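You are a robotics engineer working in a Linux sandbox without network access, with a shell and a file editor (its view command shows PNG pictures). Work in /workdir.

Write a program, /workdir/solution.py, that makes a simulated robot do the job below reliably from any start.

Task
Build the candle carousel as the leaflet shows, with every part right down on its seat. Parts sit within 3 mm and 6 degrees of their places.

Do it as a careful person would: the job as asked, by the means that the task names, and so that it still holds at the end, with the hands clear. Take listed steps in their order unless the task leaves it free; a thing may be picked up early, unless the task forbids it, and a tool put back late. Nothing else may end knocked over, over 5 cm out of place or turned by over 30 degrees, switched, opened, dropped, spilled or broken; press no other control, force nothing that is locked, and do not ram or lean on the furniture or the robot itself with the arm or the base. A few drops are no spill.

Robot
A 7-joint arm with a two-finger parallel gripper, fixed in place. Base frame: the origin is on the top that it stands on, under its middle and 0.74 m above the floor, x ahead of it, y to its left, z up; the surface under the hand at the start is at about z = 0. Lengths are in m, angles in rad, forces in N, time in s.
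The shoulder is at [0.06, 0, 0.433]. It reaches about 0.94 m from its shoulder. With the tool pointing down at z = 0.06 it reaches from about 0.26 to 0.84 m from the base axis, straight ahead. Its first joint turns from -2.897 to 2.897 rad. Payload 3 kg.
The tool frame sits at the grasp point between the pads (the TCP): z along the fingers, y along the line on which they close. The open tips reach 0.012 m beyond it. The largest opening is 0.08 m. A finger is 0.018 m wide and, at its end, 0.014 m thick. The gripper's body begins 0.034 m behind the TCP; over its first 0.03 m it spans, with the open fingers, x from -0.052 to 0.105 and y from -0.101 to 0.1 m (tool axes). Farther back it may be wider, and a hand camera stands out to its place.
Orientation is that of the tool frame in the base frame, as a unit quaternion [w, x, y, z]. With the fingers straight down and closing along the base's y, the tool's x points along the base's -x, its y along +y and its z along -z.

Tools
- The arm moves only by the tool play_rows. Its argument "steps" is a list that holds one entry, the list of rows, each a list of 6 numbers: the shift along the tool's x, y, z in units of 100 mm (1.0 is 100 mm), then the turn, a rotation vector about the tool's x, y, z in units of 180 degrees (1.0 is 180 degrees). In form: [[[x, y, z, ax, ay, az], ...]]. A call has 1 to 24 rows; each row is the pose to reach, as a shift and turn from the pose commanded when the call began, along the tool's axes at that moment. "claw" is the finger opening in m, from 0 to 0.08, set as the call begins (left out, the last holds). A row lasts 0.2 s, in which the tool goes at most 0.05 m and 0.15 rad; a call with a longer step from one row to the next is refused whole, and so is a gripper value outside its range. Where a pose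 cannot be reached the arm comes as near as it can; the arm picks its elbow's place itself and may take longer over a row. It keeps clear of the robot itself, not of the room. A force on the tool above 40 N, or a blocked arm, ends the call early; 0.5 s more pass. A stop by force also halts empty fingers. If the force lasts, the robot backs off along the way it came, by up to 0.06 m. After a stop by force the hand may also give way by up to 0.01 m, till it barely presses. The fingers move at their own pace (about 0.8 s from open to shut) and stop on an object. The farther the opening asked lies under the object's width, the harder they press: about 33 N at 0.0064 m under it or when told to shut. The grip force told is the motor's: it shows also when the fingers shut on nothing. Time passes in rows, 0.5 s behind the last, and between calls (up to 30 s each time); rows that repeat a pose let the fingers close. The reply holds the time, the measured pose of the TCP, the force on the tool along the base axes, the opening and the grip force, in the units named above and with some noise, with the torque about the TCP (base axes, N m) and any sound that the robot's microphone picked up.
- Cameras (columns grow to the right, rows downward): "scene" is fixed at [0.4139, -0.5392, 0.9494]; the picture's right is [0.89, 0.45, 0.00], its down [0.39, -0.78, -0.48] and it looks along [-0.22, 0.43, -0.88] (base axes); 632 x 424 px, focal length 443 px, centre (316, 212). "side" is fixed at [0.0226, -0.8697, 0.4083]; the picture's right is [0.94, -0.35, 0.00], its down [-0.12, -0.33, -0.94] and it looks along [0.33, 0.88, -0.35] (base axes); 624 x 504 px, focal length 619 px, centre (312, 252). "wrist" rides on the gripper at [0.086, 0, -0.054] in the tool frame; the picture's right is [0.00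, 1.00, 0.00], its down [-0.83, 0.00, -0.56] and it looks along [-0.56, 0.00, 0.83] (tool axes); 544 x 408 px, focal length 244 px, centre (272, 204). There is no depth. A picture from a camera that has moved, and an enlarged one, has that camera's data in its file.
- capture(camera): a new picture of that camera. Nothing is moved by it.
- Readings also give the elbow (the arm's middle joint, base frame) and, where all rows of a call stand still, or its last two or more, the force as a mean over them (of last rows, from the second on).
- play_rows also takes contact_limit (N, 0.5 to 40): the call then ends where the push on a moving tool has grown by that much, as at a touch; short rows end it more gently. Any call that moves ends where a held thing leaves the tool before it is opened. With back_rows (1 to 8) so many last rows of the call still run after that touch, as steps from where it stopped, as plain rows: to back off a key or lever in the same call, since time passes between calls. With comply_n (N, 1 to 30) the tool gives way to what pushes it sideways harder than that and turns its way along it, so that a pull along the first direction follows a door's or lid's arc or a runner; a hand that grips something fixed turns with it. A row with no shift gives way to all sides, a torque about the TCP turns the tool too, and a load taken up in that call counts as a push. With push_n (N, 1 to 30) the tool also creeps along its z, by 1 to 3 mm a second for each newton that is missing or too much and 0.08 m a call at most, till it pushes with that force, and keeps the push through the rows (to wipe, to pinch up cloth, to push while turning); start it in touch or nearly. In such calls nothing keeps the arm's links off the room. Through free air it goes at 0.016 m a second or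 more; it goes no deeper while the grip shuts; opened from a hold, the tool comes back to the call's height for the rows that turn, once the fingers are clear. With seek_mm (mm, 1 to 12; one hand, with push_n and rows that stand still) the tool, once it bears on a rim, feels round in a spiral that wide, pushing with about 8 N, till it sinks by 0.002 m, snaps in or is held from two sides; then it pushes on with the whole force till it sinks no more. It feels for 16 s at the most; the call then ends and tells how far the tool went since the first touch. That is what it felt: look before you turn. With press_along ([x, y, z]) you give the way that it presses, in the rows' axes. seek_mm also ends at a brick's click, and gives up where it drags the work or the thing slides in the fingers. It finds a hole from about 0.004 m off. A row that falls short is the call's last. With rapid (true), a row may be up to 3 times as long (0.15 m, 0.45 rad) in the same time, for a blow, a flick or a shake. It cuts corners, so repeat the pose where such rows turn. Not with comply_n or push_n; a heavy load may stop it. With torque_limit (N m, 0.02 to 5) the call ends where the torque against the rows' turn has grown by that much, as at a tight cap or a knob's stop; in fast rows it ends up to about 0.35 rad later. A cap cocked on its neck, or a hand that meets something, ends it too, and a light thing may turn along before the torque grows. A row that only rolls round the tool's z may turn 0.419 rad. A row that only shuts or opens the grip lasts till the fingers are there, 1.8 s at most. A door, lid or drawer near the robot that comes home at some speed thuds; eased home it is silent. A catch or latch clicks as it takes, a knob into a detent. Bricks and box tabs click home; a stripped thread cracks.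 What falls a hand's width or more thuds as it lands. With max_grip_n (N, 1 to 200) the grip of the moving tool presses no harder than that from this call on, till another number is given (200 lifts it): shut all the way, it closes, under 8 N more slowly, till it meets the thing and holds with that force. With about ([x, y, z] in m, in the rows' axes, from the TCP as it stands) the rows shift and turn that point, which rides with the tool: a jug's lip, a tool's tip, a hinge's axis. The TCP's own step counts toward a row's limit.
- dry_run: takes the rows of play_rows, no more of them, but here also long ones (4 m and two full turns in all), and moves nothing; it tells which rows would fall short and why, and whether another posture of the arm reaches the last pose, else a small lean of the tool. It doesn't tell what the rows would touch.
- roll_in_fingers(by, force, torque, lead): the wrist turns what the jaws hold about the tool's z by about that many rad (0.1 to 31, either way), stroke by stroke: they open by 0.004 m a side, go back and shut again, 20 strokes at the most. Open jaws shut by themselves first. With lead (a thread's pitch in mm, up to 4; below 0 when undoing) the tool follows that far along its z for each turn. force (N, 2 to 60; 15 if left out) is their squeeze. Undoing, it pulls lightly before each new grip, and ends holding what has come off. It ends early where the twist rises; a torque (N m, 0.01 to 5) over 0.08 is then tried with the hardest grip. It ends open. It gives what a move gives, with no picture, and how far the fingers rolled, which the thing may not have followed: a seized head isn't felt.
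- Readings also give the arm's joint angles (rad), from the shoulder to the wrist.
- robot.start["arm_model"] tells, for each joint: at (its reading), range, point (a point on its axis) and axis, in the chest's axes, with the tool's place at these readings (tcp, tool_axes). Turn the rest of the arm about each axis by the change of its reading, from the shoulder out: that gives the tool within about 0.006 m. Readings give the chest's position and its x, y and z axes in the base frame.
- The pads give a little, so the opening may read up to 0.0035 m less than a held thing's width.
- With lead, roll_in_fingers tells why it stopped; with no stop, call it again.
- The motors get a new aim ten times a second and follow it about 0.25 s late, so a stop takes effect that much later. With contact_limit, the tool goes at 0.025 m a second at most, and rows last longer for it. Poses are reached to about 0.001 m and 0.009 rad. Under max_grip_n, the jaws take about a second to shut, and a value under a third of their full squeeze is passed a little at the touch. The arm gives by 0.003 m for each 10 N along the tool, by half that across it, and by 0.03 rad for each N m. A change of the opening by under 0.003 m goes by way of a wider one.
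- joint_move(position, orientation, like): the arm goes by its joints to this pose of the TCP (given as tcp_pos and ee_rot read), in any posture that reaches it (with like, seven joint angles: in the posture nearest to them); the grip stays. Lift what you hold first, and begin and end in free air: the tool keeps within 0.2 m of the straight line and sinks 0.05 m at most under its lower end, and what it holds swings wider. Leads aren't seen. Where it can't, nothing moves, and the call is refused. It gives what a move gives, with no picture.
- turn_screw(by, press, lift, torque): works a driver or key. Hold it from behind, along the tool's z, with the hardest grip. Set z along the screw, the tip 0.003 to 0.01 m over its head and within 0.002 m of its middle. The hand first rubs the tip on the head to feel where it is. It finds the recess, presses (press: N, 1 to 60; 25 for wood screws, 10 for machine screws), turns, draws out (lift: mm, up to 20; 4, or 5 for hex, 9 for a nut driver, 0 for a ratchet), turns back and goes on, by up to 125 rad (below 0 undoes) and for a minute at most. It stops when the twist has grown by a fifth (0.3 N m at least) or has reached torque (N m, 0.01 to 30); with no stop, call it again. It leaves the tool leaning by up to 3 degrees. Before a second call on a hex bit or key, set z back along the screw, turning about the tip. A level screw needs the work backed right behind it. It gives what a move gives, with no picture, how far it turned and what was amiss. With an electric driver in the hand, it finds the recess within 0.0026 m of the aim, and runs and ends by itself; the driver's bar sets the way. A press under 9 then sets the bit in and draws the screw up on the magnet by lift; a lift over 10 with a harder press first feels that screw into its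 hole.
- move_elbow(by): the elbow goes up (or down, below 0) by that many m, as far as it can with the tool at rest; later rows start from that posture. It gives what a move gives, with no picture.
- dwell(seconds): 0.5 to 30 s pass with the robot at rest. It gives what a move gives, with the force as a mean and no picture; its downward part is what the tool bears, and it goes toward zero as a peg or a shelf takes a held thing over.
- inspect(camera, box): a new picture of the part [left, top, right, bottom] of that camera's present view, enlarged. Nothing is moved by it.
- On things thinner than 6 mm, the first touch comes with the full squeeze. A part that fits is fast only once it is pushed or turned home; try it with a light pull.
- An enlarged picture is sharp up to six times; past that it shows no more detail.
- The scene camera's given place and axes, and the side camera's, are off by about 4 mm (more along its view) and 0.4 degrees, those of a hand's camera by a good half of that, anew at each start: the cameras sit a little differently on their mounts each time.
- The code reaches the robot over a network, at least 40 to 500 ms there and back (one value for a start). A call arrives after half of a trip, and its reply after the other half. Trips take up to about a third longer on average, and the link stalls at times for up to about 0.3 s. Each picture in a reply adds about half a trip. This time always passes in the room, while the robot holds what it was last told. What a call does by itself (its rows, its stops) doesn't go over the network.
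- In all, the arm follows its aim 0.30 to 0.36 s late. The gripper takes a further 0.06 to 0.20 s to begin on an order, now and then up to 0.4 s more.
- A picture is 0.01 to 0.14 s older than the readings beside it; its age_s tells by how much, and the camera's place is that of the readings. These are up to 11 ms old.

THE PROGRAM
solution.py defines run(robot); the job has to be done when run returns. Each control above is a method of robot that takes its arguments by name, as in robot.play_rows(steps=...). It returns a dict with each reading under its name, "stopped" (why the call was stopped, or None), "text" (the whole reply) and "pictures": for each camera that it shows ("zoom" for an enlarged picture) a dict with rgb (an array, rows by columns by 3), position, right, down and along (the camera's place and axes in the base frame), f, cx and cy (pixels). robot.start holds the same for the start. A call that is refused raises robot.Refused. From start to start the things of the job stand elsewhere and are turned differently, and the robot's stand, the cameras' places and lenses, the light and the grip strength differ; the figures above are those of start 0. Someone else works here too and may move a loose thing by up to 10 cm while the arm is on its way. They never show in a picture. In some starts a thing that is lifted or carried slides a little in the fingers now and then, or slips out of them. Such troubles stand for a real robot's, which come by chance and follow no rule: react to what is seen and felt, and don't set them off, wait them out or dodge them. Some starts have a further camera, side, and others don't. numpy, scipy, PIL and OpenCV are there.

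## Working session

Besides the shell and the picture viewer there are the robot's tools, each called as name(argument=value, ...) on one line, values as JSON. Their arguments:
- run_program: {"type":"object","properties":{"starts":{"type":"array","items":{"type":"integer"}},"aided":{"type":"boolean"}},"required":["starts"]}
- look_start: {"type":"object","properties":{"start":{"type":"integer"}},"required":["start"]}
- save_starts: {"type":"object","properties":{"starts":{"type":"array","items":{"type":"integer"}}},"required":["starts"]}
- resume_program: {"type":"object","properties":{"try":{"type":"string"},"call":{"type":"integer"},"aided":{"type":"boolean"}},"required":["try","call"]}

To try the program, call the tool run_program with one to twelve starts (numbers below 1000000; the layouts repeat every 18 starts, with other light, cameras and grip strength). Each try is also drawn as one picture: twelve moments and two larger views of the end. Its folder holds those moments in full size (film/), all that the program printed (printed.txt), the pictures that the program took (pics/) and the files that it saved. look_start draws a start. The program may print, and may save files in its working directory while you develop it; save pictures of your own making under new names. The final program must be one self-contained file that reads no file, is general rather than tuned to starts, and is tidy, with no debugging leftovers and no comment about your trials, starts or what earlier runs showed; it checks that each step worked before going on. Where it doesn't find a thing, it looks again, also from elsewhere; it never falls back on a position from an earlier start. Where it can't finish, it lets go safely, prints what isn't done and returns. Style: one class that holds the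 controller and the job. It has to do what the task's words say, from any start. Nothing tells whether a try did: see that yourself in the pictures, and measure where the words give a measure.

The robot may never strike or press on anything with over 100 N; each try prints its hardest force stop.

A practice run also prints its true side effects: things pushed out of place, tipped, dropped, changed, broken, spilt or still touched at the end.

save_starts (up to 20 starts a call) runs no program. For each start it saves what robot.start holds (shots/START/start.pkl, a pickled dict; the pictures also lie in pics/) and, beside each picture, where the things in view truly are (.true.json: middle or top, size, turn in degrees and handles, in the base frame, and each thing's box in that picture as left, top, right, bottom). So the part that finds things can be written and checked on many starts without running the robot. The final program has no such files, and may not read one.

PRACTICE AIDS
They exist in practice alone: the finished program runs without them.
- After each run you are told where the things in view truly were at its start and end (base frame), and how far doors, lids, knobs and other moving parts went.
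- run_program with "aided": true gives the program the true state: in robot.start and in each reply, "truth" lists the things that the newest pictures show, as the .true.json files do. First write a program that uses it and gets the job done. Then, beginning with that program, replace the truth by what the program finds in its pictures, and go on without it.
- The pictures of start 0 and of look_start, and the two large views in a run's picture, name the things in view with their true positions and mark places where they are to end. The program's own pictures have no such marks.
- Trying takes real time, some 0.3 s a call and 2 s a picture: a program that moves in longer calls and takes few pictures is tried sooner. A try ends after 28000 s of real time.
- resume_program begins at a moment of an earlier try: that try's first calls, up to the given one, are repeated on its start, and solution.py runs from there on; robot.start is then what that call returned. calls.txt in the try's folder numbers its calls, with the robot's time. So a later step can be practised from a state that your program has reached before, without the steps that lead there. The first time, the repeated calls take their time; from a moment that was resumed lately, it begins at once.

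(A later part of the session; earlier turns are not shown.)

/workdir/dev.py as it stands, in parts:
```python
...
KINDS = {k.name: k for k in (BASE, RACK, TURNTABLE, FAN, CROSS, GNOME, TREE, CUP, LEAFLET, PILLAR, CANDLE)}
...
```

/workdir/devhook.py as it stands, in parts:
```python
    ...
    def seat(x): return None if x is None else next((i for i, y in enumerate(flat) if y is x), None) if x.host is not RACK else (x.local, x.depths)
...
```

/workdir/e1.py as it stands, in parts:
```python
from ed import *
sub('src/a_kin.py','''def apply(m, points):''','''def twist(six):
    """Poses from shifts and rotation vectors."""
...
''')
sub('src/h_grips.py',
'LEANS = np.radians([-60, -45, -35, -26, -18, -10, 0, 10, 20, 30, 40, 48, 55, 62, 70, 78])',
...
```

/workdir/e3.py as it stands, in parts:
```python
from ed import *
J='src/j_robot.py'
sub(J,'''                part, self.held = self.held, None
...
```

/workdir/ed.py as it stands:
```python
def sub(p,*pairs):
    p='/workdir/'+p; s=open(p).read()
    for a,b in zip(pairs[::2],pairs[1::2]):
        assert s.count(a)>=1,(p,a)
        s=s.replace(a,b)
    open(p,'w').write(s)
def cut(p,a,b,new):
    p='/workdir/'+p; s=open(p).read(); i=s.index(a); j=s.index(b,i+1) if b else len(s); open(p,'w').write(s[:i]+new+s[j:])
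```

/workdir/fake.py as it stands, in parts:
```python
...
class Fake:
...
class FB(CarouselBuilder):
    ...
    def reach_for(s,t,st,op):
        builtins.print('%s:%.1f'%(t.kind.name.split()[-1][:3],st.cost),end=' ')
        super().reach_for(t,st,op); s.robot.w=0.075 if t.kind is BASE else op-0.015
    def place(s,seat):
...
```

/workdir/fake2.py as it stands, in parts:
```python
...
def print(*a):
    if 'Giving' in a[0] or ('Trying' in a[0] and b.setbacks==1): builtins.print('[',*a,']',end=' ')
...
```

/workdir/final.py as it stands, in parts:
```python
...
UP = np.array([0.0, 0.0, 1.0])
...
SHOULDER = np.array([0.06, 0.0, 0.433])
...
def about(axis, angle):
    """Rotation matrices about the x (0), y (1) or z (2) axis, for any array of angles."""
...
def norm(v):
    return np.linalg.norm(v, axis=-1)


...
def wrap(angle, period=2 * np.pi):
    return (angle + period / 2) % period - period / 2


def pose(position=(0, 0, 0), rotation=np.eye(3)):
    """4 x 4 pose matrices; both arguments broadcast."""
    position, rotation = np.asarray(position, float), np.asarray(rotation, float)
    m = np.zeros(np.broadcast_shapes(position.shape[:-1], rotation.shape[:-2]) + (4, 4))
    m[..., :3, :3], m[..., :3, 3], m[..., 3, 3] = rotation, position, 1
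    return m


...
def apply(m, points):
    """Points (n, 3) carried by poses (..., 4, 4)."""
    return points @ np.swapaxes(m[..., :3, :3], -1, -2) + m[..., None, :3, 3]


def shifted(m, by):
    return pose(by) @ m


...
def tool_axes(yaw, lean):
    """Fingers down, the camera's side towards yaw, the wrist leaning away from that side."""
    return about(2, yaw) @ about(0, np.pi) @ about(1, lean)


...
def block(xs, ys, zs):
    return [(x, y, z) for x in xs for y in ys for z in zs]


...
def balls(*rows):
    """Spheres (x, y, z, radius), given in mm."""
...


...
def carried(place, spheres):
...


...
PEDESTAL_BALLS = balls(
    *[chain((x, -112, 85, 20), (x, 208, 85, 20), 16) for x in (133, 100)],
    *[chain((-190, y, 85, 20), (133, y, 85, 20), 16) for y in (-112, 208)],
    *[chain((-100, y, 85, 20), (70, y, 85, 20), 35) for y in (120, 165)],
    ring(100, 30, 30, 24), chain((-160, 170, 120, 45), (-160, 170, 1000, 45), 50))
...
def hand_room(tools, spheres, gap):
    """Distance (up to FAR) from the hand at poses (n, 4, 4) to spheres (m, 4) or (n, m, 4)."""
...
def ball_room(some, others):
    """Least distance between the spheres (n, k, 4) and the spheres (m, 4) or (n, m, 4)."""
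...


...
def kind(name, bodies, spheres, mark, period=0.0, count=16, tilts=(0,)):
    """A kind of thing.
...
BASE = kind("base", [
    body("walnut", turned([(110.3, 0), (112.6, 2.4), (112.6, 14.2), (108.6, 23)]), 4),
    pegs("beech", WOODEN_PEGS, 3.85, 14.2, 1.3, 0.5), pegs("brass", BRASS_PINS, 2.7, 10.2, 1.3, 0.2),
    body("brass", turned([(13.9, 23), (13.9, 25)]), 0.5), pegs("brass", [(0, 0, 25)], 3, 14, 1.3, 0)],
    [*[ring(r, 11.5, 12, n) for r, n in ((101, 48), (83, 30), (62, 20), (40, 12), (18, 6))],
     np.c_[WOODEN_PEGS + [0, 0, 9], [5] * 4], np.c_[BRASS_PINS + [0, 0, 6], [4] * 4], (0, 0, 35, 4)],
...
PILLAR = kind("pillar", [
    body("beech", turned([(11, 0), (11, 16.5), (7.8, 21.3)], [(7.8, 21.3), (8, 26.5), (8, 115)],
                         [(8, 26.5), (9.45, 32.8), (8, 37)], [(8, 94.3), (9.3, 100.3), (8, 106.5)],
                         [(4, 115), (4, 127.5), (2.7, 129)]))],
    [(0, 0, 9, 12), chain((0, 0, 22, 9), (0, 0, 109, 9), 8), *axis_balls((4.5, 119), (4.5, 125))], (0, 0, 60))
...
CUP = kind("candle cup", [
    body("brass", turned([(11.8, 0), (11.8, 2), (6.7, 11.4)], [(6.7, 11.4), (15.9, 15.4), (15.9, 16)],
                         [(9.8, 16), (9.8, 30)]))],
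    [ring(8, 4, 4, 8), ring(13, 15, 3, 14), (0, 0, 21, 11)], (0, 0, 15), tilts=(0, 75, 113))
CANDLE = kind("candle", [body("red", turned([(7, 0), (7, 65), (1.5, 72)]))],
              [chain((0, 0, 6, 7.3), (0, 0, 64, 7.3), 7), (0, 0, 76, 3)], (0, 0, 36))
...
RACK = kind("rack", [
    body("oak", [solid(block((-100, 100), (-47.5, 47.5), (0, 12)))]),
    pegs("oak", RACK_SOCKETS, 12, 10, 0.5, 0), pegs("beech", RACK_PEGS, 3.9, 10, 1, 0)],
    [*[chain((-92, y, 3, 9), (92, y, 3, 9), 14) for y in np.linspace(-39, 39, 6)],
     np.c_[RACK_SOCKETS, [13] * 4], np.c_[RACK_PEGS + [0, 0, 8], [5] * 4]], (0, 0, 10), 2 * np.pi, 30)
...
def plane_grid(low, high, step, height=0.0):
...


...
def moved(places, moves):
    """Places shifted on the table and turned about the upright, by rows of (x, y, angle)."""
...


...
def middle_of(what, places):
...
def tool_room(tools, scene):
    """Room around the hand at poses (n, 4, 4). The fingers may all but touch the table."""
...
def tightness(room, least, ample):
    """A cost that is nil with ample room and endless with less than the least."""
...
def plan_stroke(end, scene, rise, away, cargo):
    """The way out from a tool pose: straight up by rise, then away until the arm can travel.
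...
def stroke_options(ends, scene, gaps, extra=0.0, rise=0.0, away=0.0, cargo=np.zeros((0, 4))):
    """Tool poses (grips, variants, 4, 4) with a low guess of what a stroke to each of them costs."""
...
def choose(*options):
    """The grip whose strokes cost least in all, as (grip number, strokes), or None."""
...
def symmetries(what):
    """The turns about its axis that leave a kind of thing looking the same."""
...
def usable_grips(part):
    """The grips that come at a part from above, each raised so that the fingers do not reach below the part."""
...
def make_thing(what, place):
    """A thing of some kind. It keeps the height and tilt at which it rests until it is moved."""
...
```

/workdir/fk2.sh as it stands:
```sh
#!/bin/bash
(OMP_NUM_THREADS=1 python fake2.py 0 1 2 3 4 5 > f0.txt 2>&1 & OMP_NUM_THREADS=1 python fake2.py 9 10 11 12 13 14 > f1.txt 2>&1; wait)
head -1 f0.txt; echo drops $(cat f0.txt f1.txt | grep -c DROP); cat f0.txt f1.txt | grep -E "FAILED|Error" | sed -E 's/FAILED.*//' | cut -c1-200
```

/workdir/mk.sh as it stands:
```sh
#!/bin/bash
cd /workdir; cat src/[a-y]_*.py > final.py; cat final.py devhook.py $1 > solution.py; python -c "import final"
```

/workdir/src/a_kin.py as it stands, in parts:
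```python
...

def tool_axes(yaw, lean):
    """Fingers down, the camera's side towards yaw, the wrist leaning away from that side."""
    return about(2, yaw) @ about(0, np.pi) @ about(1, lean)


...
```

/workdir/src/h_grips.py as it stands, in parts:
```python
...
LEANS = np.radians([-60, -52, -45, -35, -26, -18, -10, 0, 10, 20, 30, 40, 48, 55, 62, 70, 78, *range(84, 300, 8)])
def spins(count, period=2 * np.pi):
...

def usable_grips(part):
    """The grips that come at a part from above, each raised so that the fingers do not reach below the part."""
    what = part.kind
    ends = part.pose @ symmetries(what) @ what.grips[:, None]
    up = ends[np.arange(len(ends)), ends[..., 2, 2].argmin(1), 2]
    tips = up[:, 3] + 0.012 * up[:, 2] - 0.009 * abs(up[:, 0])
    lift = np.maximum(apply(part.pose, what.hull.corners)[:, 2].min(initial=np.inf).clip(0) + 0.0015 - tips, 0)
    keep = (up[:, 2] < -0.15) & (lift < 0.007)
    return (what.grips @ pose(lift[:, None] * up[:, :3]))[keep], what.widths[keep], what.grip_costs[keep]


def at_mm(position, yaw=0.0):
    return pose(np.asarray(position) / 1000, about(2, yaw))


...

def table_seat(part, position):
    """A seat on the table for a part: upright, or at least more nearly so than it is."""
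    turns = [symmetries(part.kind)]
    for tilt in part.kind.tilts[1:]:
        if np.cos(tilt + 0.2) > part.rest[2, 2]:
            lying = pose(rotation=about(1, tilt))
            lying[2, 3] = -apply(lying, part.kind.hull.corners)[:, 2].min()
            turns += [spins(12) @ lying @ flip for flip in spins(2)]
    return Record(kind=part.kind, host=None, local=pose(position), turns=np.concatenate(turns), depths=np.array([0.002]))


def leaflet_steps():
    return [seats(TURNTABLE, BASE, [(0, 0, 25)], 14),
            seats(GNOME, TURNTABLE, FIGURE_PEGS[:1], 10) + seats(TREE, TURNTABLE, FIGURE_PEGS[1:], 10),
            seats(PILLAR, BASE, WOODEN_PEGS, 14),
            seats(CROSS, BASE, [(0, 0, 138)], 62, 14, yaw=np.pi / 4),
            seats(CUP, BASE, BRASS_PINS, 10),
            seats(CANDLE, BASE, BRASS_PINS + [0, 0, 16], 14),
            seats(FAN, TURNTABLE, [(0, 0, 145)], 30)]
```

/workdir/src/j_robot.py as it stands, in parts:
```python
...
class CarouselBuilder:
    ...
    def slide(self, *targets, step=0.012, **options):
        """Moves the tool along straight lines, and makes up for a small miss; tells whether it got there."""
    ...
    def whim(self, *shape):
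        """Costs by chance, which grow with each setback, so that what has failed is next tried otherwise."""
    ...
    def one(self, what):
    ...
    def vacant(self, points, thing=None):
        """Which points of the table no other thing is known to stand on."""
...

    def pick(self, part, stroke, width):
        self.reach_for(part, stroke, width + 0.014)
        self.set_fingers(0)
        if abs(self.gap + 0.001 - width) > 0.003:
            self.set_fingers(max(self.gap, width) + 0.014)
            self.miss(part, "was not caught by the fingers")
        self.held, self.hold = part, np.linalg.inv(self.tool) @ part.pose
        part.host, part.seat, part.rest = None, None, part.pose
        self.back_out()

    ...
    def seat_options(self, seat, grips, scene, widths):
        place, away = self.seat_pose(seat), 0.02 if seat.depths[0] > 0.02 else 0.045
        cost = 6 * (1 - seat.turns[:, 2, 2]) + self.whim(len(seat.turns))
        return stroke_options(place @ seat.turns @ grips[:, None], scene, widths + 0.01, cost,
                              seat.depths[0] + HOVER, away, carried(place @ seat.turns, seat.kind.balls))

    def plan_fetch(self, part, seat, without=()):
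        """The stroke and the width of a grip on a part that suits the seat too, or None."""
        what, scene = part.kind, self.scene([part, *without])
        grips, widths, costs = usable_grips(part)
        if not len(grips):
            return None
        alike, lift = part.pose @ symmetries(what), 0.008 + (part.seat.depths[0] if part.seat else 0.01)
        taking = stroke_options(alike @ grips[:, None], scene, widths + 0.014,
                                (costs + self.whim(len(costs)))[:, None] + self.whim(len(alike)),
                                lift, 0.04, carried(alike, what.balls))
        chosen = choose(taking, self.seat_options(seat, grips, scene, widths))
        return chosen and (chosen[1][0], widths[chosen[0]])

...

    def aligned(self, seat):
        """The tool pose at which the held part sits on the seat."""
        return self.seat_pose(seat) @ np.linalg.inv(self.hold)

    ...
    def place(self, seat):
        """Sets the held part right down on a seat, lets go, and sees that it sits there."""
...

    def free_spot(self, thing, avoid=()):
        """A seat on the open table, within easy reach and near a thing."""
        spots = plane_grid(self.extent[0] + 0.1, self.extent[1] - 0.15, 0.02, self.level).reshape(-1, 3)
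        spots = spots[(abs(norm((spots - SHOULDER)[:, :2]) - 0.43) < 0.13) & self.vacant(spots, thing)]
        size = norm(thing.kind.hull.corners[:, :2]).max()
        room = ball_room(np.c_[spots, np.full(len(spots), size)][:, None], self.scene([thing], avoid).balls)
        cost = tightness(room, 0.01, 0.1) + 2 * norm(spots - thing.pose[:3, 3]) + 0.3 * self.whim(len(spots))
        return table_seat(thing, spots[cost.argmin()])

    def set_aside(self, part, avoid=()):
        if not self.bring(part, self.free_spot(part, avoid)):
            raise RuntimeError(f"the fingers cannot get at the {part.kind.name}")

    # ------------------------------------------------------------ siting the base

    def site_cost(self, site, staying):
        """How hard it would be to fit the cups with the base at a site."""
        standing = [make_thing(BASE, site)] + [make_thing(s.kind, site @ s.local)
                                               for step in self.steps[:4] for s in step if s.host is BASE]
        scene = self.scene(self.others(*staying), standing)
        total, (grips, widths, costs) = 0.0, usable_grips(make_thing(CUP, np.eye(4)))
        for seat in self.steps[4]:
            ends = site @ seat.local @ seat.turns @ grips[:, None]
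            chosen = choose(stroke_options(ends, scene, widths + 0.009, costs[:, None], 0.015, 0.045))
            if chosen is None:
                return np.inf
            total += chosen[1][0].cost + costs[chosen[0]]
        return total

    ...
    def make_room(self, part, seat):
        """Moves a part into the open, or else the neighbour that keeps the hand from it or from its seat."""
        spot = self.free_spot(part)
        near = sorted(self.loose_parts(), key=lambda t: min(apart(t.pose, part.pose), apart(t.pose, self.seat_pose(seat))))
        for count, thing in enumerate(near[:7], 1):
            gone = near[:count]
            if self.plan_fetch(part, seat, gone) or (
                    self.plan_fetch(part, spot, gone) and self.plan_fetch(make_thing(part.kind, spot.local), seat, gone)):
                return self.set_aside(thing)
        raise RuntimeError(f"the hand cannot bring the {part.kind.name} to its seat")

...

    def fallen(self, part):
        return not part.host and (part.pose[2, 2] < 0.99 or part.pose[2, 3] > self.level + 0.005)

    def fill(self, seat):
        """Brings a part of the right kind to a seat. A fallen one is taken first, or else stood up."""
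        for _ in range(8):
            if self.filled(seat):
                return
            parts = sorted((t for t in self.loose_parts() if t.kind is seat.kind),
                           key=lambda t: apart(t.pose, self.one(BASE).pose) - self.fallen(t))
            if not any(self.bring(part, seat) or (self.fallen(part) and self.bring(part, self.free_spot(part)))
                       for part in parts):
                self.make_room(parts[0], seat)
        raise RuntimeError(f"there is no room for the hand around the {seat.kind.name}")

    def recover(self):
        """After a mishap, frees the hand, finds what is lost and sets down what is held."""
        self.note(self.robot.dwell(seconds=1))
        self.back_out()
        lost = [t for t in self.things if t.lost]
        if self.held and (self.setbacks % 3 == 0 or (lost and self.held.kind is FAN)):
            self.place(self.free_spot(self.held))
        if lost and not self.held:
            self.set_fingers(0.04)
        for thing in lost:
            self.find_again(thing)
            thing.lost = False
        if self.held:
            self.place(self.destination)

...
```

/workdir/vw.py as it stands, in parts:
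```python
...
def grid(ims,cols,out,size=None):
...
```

```bash
cd /workdir && cat > ff.py <<'EOF'
from dev import *
import sys
ims=[]
for f in sorted(glob.glob('ff_*.pkl'))[:20]:
    th,ext=pickle.load(open(f,'rb')); th=[make_thing(KINDS[k],T) for k,T in th]
    p=next((t for t in th if t.pose[2,2]<0.9),None)
    if p is None: print(f,'upright'); continue
    sc=Record(balls=np.vstack([PEDESTAL_BALLS]+[carried(t.pose,t.kind.balls) for t in th if t is not p]),extent=ext,load=np.zeros((0,4)),gap=0.03)
    g,w,c=usable_grips(p); al=p.pose@symmetries(p.kind)
    o=stroke_options(al@g[:,None],sc,w+0.014,c[:,None],0.018,0.04,carried(al,p.kind.balls))
    lean=np.degrees(np.arctan2(g[:,2,0],-g[:,2,2])).round()
    pre=sorted(set(lean[np.isfinite(o.cost.min(1))].astype(int).tolist()))
    ok=sorted(set(int(lean[i]) for i,j in zip(*np.nonzero(np.isfinite(o.cost))) if np.isfinite(plan_stroke(o.ends[i,j],o.scenes[i],o.rise,o.away,o.cargo[j]).cost)))
    print(f,p.kind.name,len(g),len(pre),ok)
    im=np.full((300,300,3),255,np.uint8); m=middle_of(p.kind,p.pose)
    B=sc.balls[np.argsort(sc.balls[:,2])]
    for b in B: cv2.circle(im,(int(150-(b[1]-m[1])*700),int(150-(b[0]-m[0])*700)),int(b[3]*700),(int(max(0,230-(b[2]+b[3])*1500)),)*3,-1)
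    for b in carried(p.pose,p.kind.balls): cv2.circle(im,(int(150-(b[1]-m[1])*700),int(150-(b[0]-m[0])*700)),int(b[3]*700),(255,0,0),-1)
    b=p.pose[:3,3]; cv2.circle(im,(int(150-(b[1]-m[1])*700),int(150-(b[0]-m[0])*700)),3,(0,0,255),-1)
    cv2.putText(im,f[3:-4],(5,20),0,0.6,(0,128,0),2); im[:2]=0; im[:,:2]=0; ims.append(im)
grid(ims,6,'v/a.png')
EOF
python ff.py
```

```text
ff_10_4.pkl candle cup 74 0 []
ff_11_1.pkl gnome 101 0 []
ff_11_4.pkl pillar 70 0 []
ff_13_2.pkl pillar 70 0 []
ff_14_0.pkl gnome 101 9 [-132, -124, -116, -108, -100, -92, 124, 132, 140]
ff_14_1.pkl pillar 70 9 [-124, -116, -108, -100, -92, -84, 108, 116, 124]
ff_14_4.pkl candle 55 0 []
ff_1_6.pkl candle 55 0 []
ff_2_1.pkl gnome 101 4 [-76, 84, 92, 100]
ff_2_5.pkl candle 55 0 []
ff_2_6.pkl candle 55 0 []
ff_3_2.pkl pillar 70 0 []
ff_3_6.pkl candle cup 78 0 []
ff_4_2.pkl pillar 70 0 []
ff_4_3.pkl pillar 70 0 []
ff_5_1.pkl pillar 70 0 []
ff_5_3.pkl candle cup 78 14 [-100, -92, -84, -76, -68, -60, -52, -45, 78, 84, 92, 100, 108]
ff_5_6.pkl candle 55 10 [-108, -100, -92, -84, -76, -68, 100, 108, 116]
ff_9_0.pkl gnome 101 0 []
ff_9_5.pkl candle 55 0 []
```

View /workdir/v/a.png

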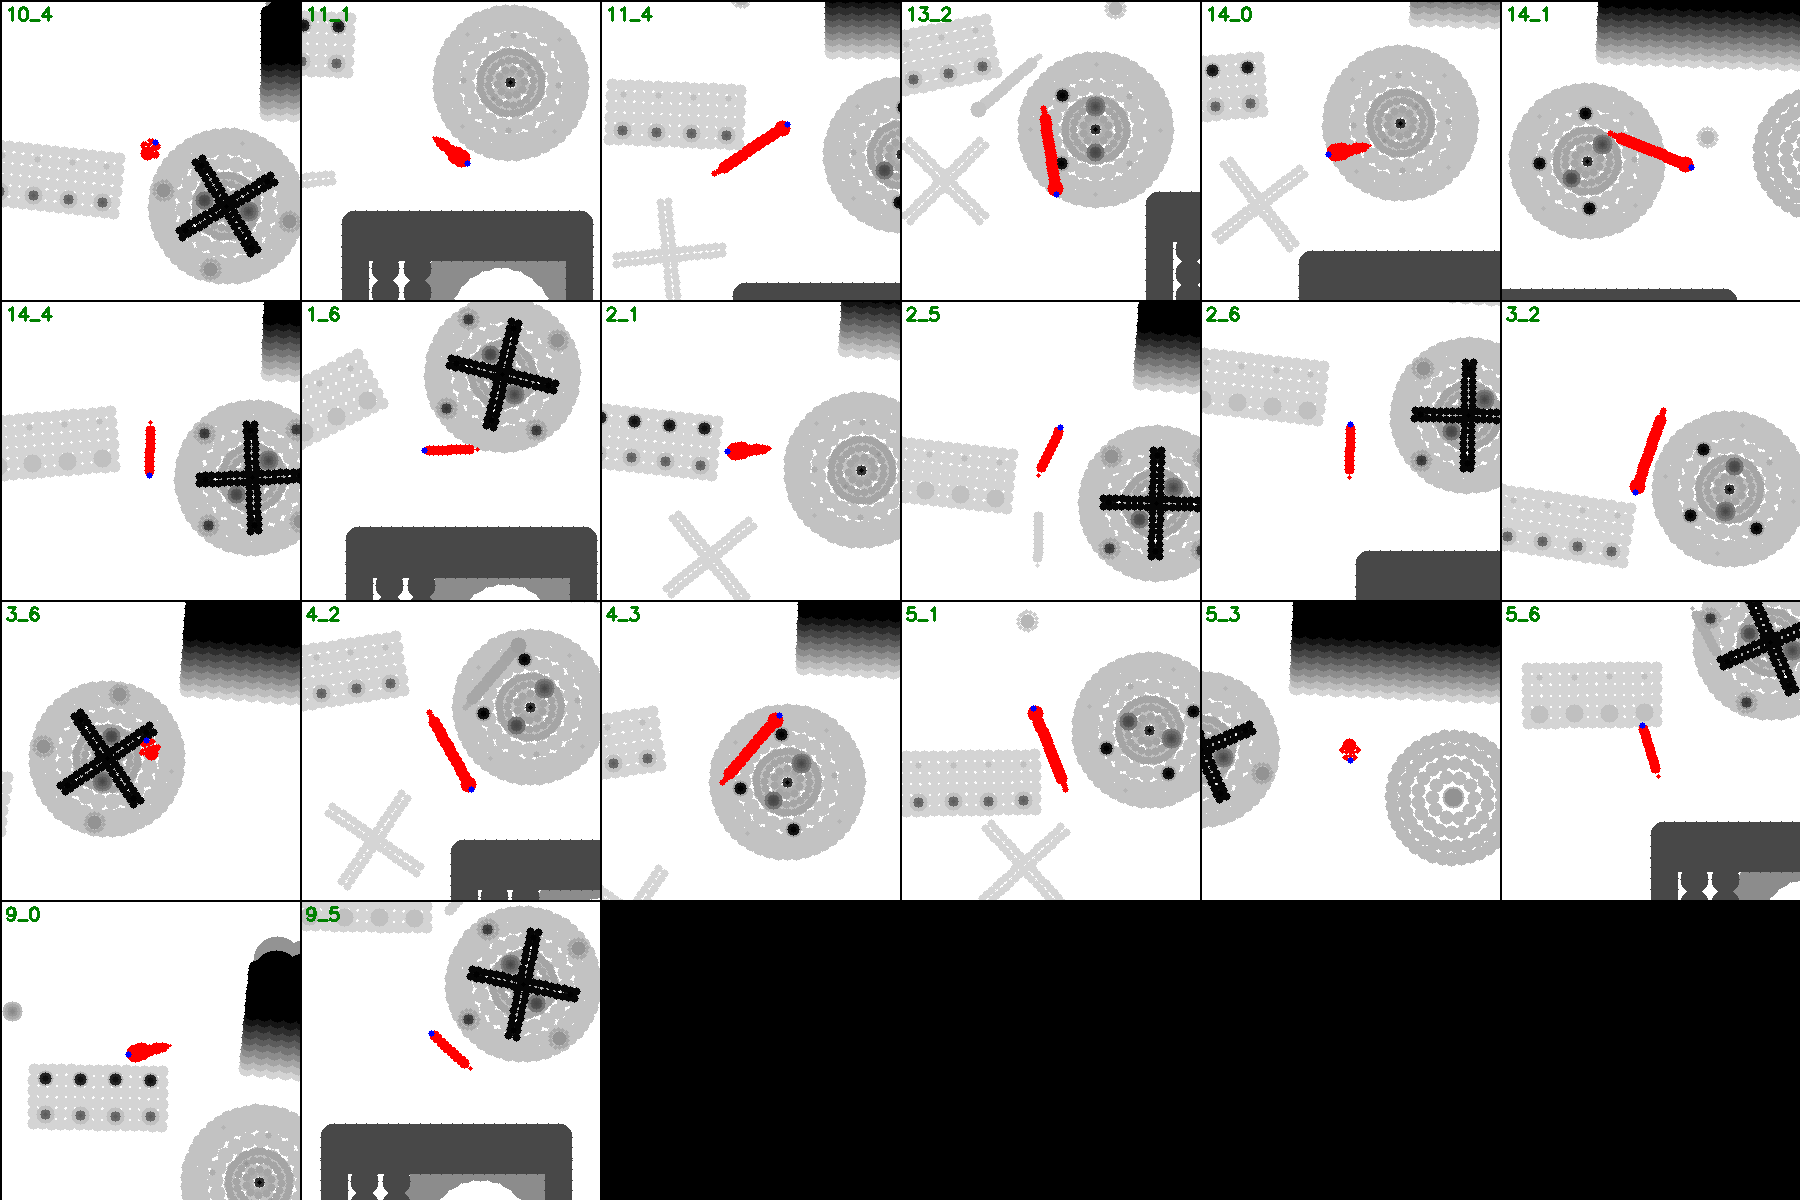

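```bash
cd /workdir && cat > e4.py <<'EOF'
from ed import *
J='src/j_robot.py'
cut('src/h_grips.py','def usable_grips(','def at_mm(','''def tip_depth(tools, part):
    """How far the tools must be raised for the finger tips to clear what a part rests on."""
    floor = max(apply(part.pose, part.kind.hull.corners)[:, 2].min(), 0)
    tips = tools[:, 2, 3] + 0.012 * tools[:, 2, 2] - 0.009 * abs(tools[:, 2, 0])
    return np.maximum(floor + 0.0015 - tips, 0)


def proper_grips(part):
    """Those of its kind's grips that come at a part from above."""
    what, turns = part.kind, symmetries(part.kind)
    tools = part.pose @ turns @ what.grips[:, None]
    tools = tools[np.arange(len(tools)), tools[..., 2, 2].argmin(1)]
    lift = tip_depth(tools, part)
    keep = (tools[:, 2, 2] < -0.15) & (lift < 0.007)
    return Record(poses=(what.grips @ pose(lift[:, None] * tools[:, 2, :3]))[keep], turns=turns,
                  widths=what.widths[keep], costs=what.grip_costs[keep])


def makeshift_grips(part):
    """Grips at any angle across a fallen part, which may swing round as the fingers close."""
    what = part.kind
    offsets, yaws, leans = np.array(block(np.linspace(-0.7, 0.7, 5), np.arange(24) * np.pi / 12, LEANS[4:15:2])).T
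    tools = pose(apply(part.pose, what.hull.middle * (1 + offsets[:, None])), tool_axes(yaws, leans))
    lift = tip_depth(tools, part)
    poses = np.linalg.inv(part.pose) @ shifted(tools, lift[:, None] * UP)
    x, y, _, radius = np.moveaxis(abs(carried(np.linalg.inv(poses), what.balls)), -1, 0)
    across = np.sqrt(np.maximum(radius ** 2 - np.maximum(x - 0.009, 0) ** 2, 0))
    widths = np.ceil(((y + across) * (across > 0)).max(1) / 0.002) * 0.004
    keep = (lift < 0.009) & (widths < 0.074) & (hand_room(poses, what.balls, 0.08) > 0.004)
    return Record(poses=poses[keep], turns=spins(1), widths=widths[keep], costs=(40 * widths + 2 * offsets ** 2)[keep])


''')
cut('src/h_grips.py','def table_seat(','def leaflet_steps','''def table_seat(what, position, tilts):
    """A seat on the table at which a part may rest at any of the tilts."""
    turns = []
    for tilt in tilts:
        rest = pose(rotation=about(1, tilt))
        rest[2, 3] = -apply(rest, what.hull.corners)[:, 2].min()
        turns += [spins(16) @ rest @ flip for flip in spins(2 if tilt else 1)]
    return Record(kind=what, host=None, local=pose(position), turns=np.concatenate(turns), depths=np.array([0.004]))


''')
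cut(J,'    def plan_fetch(','    def aligned(','''    def plan_fetch(self, part, seat, without=(), gripping=proper_grips):
        """The stroke and the width of a grip on a part that suits the seat too, or None."""
        grips, scene = gripping(part), self.scene([part, *without])
        if not len(grips.poses):
            return None
        alike, lift = part.pose @ grips.turns, 0.008 + (part.seat.depths[0] if part.seat else 0.01)
        costs = (grips.costs + self.whim(len(grips.costs)))[:, None] + self.whim(len(alike))
        taking = stroke_options(alike @ grips.poses[:, None], scene, grips.widths + 0.014, costs,
                                lift, 0.04, carried(alike, part.kind.balls))
        chosen = choose(taking, self.seat_options(seat, grips.poses, scene, grips.widths))
        return chosen and (chosen[1][0], grips.widths[chosen[0]])

    def bring(self, part, seat, gripping=proper_grips):
        """Takes a part to a seat; tells whether there is a grip for that."""
        plan = self.plan_fetch(part, seat, gripping=gripping)
        if plan:
            self.destination = seat
            self.pick(part, *plan)
            self.place(seat)
        return bool(plan)

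''')
cut(J,'    def free_spot(','    # ------------------------------------------------------------ siting','''    def free_spot(self, part, avoid=(), tilts=(0,)):
        """A seat on the open table, within easy reach and near a part."""
        spots = plane_grid(self.extent[0] + 0.1, self.extent[1] - 0.15, 0.02, self.level).reshape(-1, 3)
        spots = spots[(abs(norm((spots - SHOULDER)[:, :2]) - 0.43) < 0.13) & self.vacant(spots, part)]
        size = part.kind.hull.radius if max(tilts) else norm(part.kind.hull.corners[:, :2]).max()
        room = ball_room(np.c_[spots, np.full(len(spots), size)][:, None], self.scene([part], avoid).balls)
        cost = tightness(room, 0.01, 0.12) + 2 * norm(spots - part.pose[:3, 3]) + 0.3 * self.whim(len(spots))
        return table_seat(part.kind, spots[cost.argmin()], tilts)

    def set_aside(self, part, avoid=()):
        if not self.bring(part, self.free_spot(part, avoid)):
            raise RuntimeError(f"the fingers cannot get at the {part.kind.name}")

    def fallen(self, part):
        return not part.host and (part.pose[2, 2] < 0.99 or part.pose[2, 3] > self.level + 0.005)

    def raise_up(self, part):
        """Brings a fallen part nearer to standing, or else into the open; tells whether it could."""
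        now = np.arccos(np.clip(part.pose[2, 2], -1, 1))
        better = [tilt for tilt in part.kind.tilts if not tilt or tilt < now - 0.2]
        return (self.bring(part, self.free_spot(part, tilts=better))
                or self.bring(part, self.free_spot(part, tilts=[now]), makeshift_grips))

''')
sub(J,'''    def fallen(self, part):
        return not part.host and (part.pose[2, 2] < 0.99 or part.pose[2, 3] > self.level + 0.005)

    def fill(''','''    def fill(''','''(self.fallen(part) and self.bring(part, self.free_spot(part)))
                       for part in parts)''','''(self.fallen(part) and self.raise_up(part)) for part in parts)''',
'''total, (grips, widths, costs) = 0.0, usable_grips(make_thing(CUP, np.eye(4)))''','''total, grips = 0.0, proper_grips(make_thing(CUP, np.eye(4)))''',
'''seat.turns @ grips[:, None]
            chosen = choose(stroke_options(ends, scene, widths + 0.009, costs[:, None]''','''seat.turns @ grips.poses[:, None]
            chosen = choose(stroke_options(ends, scene, grips.widths + 0.009, grips.costs[:, None]''','+ costs[chosen[0]]','+ grips.costs[chosen[0]]',
'''        if abs(self.gap + 0.001 - width) > 0.003:
''','''        if self.fallen(part) and 0.006 < self.gap < width - 0.004:
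            askew = wrap(np.arctan2(*self.tool[1::-1, 1]) - np.arctan2(*part.pose[1::-1, 1]), np.pi)
            part.pose = moved(self.tool, askew * UP) @ np.linalg.inv(self.tool) @ part.pose
        elif abs(self.gap + 0.001 - width) > 0.003:
''')
sub('fake.py',"s.robot.w=0.075 if t.kind is BASE else op-0.015","s.robot.w=0.075 if t.kind is BASE else min(op-0.015,0.016) if t.kind in (PILLAR,CANDLE) else op-0.015")
sub('ff.py','g,w,c=usable_grips(p); al=p.pose@symmetries(p.kind)','G=makeshift_grips(p); g,w,c=G.poses,G.widths,G.costs; al=p.pose@G.turns')
EOF
python e4.py; ./mk.sh; rm ff_*.pkl; time ./fk2.sh; python ff.py
```

```text
{'candle cup': [0, 75, 113, 180], 'gnome': [99], 'fir tree': [99], 'pillar': [91], 'candle': [90], 'turntable': [106], 'fan wheel': [0], 'top cross': [0]}
drops 73
  DROP candle 90 base [0.32 0.1 ] [ Trying again: the hand cannot bring the candle to its seat. ] 
  DROP candle cup 75 base [0.45 0.07] [ Trying again: the hand cannot bring the candle cup to its seat. ] 
  DROP pillar 91  [0.32 0.28] [ Trying again: the hand cannot bring the pillar to its seat. ] 
  DROP candle cup 75  [0.44 0.02] cup:0.2 >0.3/-26 cup:0.0 >0.1/48 cup:0.0 >0.7/-18 [ Trying again: the hand cannot bring the candle cup to its seat. ] 
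  DROP gnome 99  [0.53 0.13] [ Trying again: the hand cannot bring the gnome to its seat. ] 
  DROP candle 90 base [0.33 0.02] can:0.0 >0.2/70 [ Trying again: the hand cannot bring the candle to its seat. ] 
  DROP candle cup 180  [ 0.29 -0.03] cup:0.7 [ Trying again: the candle cup cannot be set down as it is held. ] 
  DROP gnome 99  [0.22 0.05] [ Trying again: the hand cannot bring the gnome to its seat. ] 
  DROP candle cup 113  [0.5  0.16] cup:4.1 [ Trying again: the candle cup cannot be set down as it is held. ] 
  DROP candle cup 180  [ 0.22 -0.18] cup:0.4 [ Trying again: the candle cup cannot be set down as it is held. ] 
  DROP pillar 91 base [0.15 0.35] pil:2.7 >0.5/30 pil:0.5 >0.5/30 pil:0.5 >0.5/30 pil:0.5 >0.5/30 pil:0.5 >0.5/30 pil:0.5 >0.5/30 pil:0.5 >0.5/30 pil:0.5 >0.5/30 [ Trying again: there is no room for t
ff_10_3.pkl candle cup 576 6 [-170, -150, -132, -118, 154, 170]
ff_11_1.pkl gnome 471 0 []
ff_12_5.pkl candle cup 720 91 [-180, -178, -175, -174, -166, -164, -160, -156, -152, -149, -146, -144, -143, -142, -141, -140, -139, -137, -133, -132, -129, -127, -126, -125, -124, -123, -122, -117, -113, -112, -109, -108, -107, -105, -104, -103, -97, -94, -89, -85, -83, -80, -79, -71, -65, 87, 89, 91, 93, 97, 101, 103, 104, 105, 107, 108, 109, 113, 116, 117, 123, 124, 125, 127, 129, 132, 133, 137, 143, 144, 145, 147, 152, 153, 160, 162, 164, 165, 166, 171, 172, 176, 178, 179, 180]
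ff_12_6.pkl candle cup 576 6 [-170, -150, -132, -118, 154, 170]
ff_13_2.pkl pillar 353 0 []
ff_1_6.pkl candle 222 2 [-28]
ff_3_6.pkl candle cup 720 0 []
ff_4_3.pkl pillar 354 0 []
ff_4_5.pkl candle cup 720 0 []
ff_9_0.pkl gnome 463 3 []
ff_9_6.pkl candle 222 0 []
real	3m15.075s
user	5m54.673s
sys	0m8.454s
```

```bash
cd /workdir && cat > e5.py <<'EOF'
from ed import *
J='src/j_robot.py'
sub('src/a_kin.py','def tool_axes(','''def tilt_of(m):
    return np.arccos(np.clip(m[2, 2], -1, 1))


def tool_axes(''')
sub(J,'now = np.arccos(np.clip(part.pose[2, 2], -1, 1))','now = tilt_of(part.pose)',
'self.place(self.free_spot(self.held))','self.put_down()',
'''    def set_aside(''','''    def put_down(self):
        """Sets the held part on the table, if need be as it lay before."""
        self.place(self.free_spot(self.held, tilts=[*self.held.kind.tilts, tilt_of(self.held.rest)]))

    def set_aside(''')
EOF
python e5.py; ./mk.sh; cat > dbg.py <<'EOF'
from fake2 import *
import fake2
f=sys.argv[1]; th,ext=pickle.load(open(f,'rb')); r=Fake(0); b=FB(r); r.b=b; b.i=0; fake2.b=b
b.things=[make_thing(KINDS[k],T) for k,T in th]; b.extent=ext; b.slide(shifted(b.tool,0.15*UP))
for p in b.things:
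    if p.pose[2,2]<0.9: builtins.print(p.kind.name,p.pose[:3,3],tilt_of(p.pose)); part=p
p=part
p.pose[2,3]-=apply(p.pose,p.kind.hull.corners)[:,2].min()
builtins.print(b.free_spot(p).local[:3,3],b.free_spot(p,tilts=[1.5]).local[:3,3], b.one(BASE).pose[:3,3], b.one(RACK).pose[:3,3])
try: builtins.print(b.raise_up(p))
except RuntimeError as e:
    builtins.print(e, b.gap); o=b.seat_options(b.destination,np.linalg.inv(b.hold)[None],b.scene(),b.gap); builtins.print(tool_room(o.ends[0],o.scenes[0]).max(), o.cost.min())
EOF
python dbg.py ff_10_3.pkl; python dbg.py ff_12_5.pkl; python dbg.py ff_13_2.pkl
```

```text
candle cup [ 0.2891 -0.0294  0.088 ] 3.141592653589793
[ 0.305 -0.365  0.   ] [ 0.025 -0.305  0.   ] [ 0.3592  0.1806 -0.    ] [0.398 0.429 0.   ]
cup:0.7 the candle cup cannot be set down as it is held 0.022600000000000002
-0.0411088220925892 inf
candle cup [0.5132 0.1764 0.0722] 1.9722220547535925
[0.545 0.21  0.   ] [0.565 0.19  0.   ] [0.3364 0.0828 0.    ] [0.368 0.363 0.   ]
cup:0.6 >0.0/17 True
pillar [0.2631 0.473  0.0113] 1.5882496193148399
[0.005 0.375 0.   ] [-0.015  0.355  0.   ] [ 0.2407  0.2992 -0.    ] [0.3425 0.5395 0.    ]
False
```

```bash
cd /workdir && cat > e6.py <<'EOF'
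from ed import *
J='src/j_robot.py'
sub(J,'''    def pick(self, part, stroke, width):
''','''    def pick(self, part, stroke, grip, width):
        alike = np.linalg.inv(part.pose) @ stroke.end @ np.linalg.inv(grip)
''','''        self.held, self.hold = part, np.linalg.inv(self.tool) @ part.pose
        part.host, part.seat, part.rest = None, None, part.pose
''','''        part.host, part.seat, part.rest = None, None, part.pose @ alike
        self.held, self.hold = part, np.linalg.inv(self.tool) @ part.rest
''','(chosen[1][0], grips.widths[chosen[0]])','(chosen[1][0], grips.poses[chosen[0]], grips.widths[chosen[0]])',
'The stroke and the width of a grip on a part that suits the seat too, or None.','The stroke, the pose and the width of a grip on a part that suits the seat too, or None.',
'return self.set_aside(thing)','return self.set_aside(thing, [make_thing(thing.kind, thing.pose)])')
EOF
python e6.py; echo 'PDROP = {"candle cup": 0.25, "candle": 0.25, "pillar": 0.15, "gnome": 0.2, "fir tree": 0.2, "turntable": 0.15, "top cross": 0.2, "fan wheel": 0.5}' > x_drop.py; ./mk.sh
```

```text
(no output)
```

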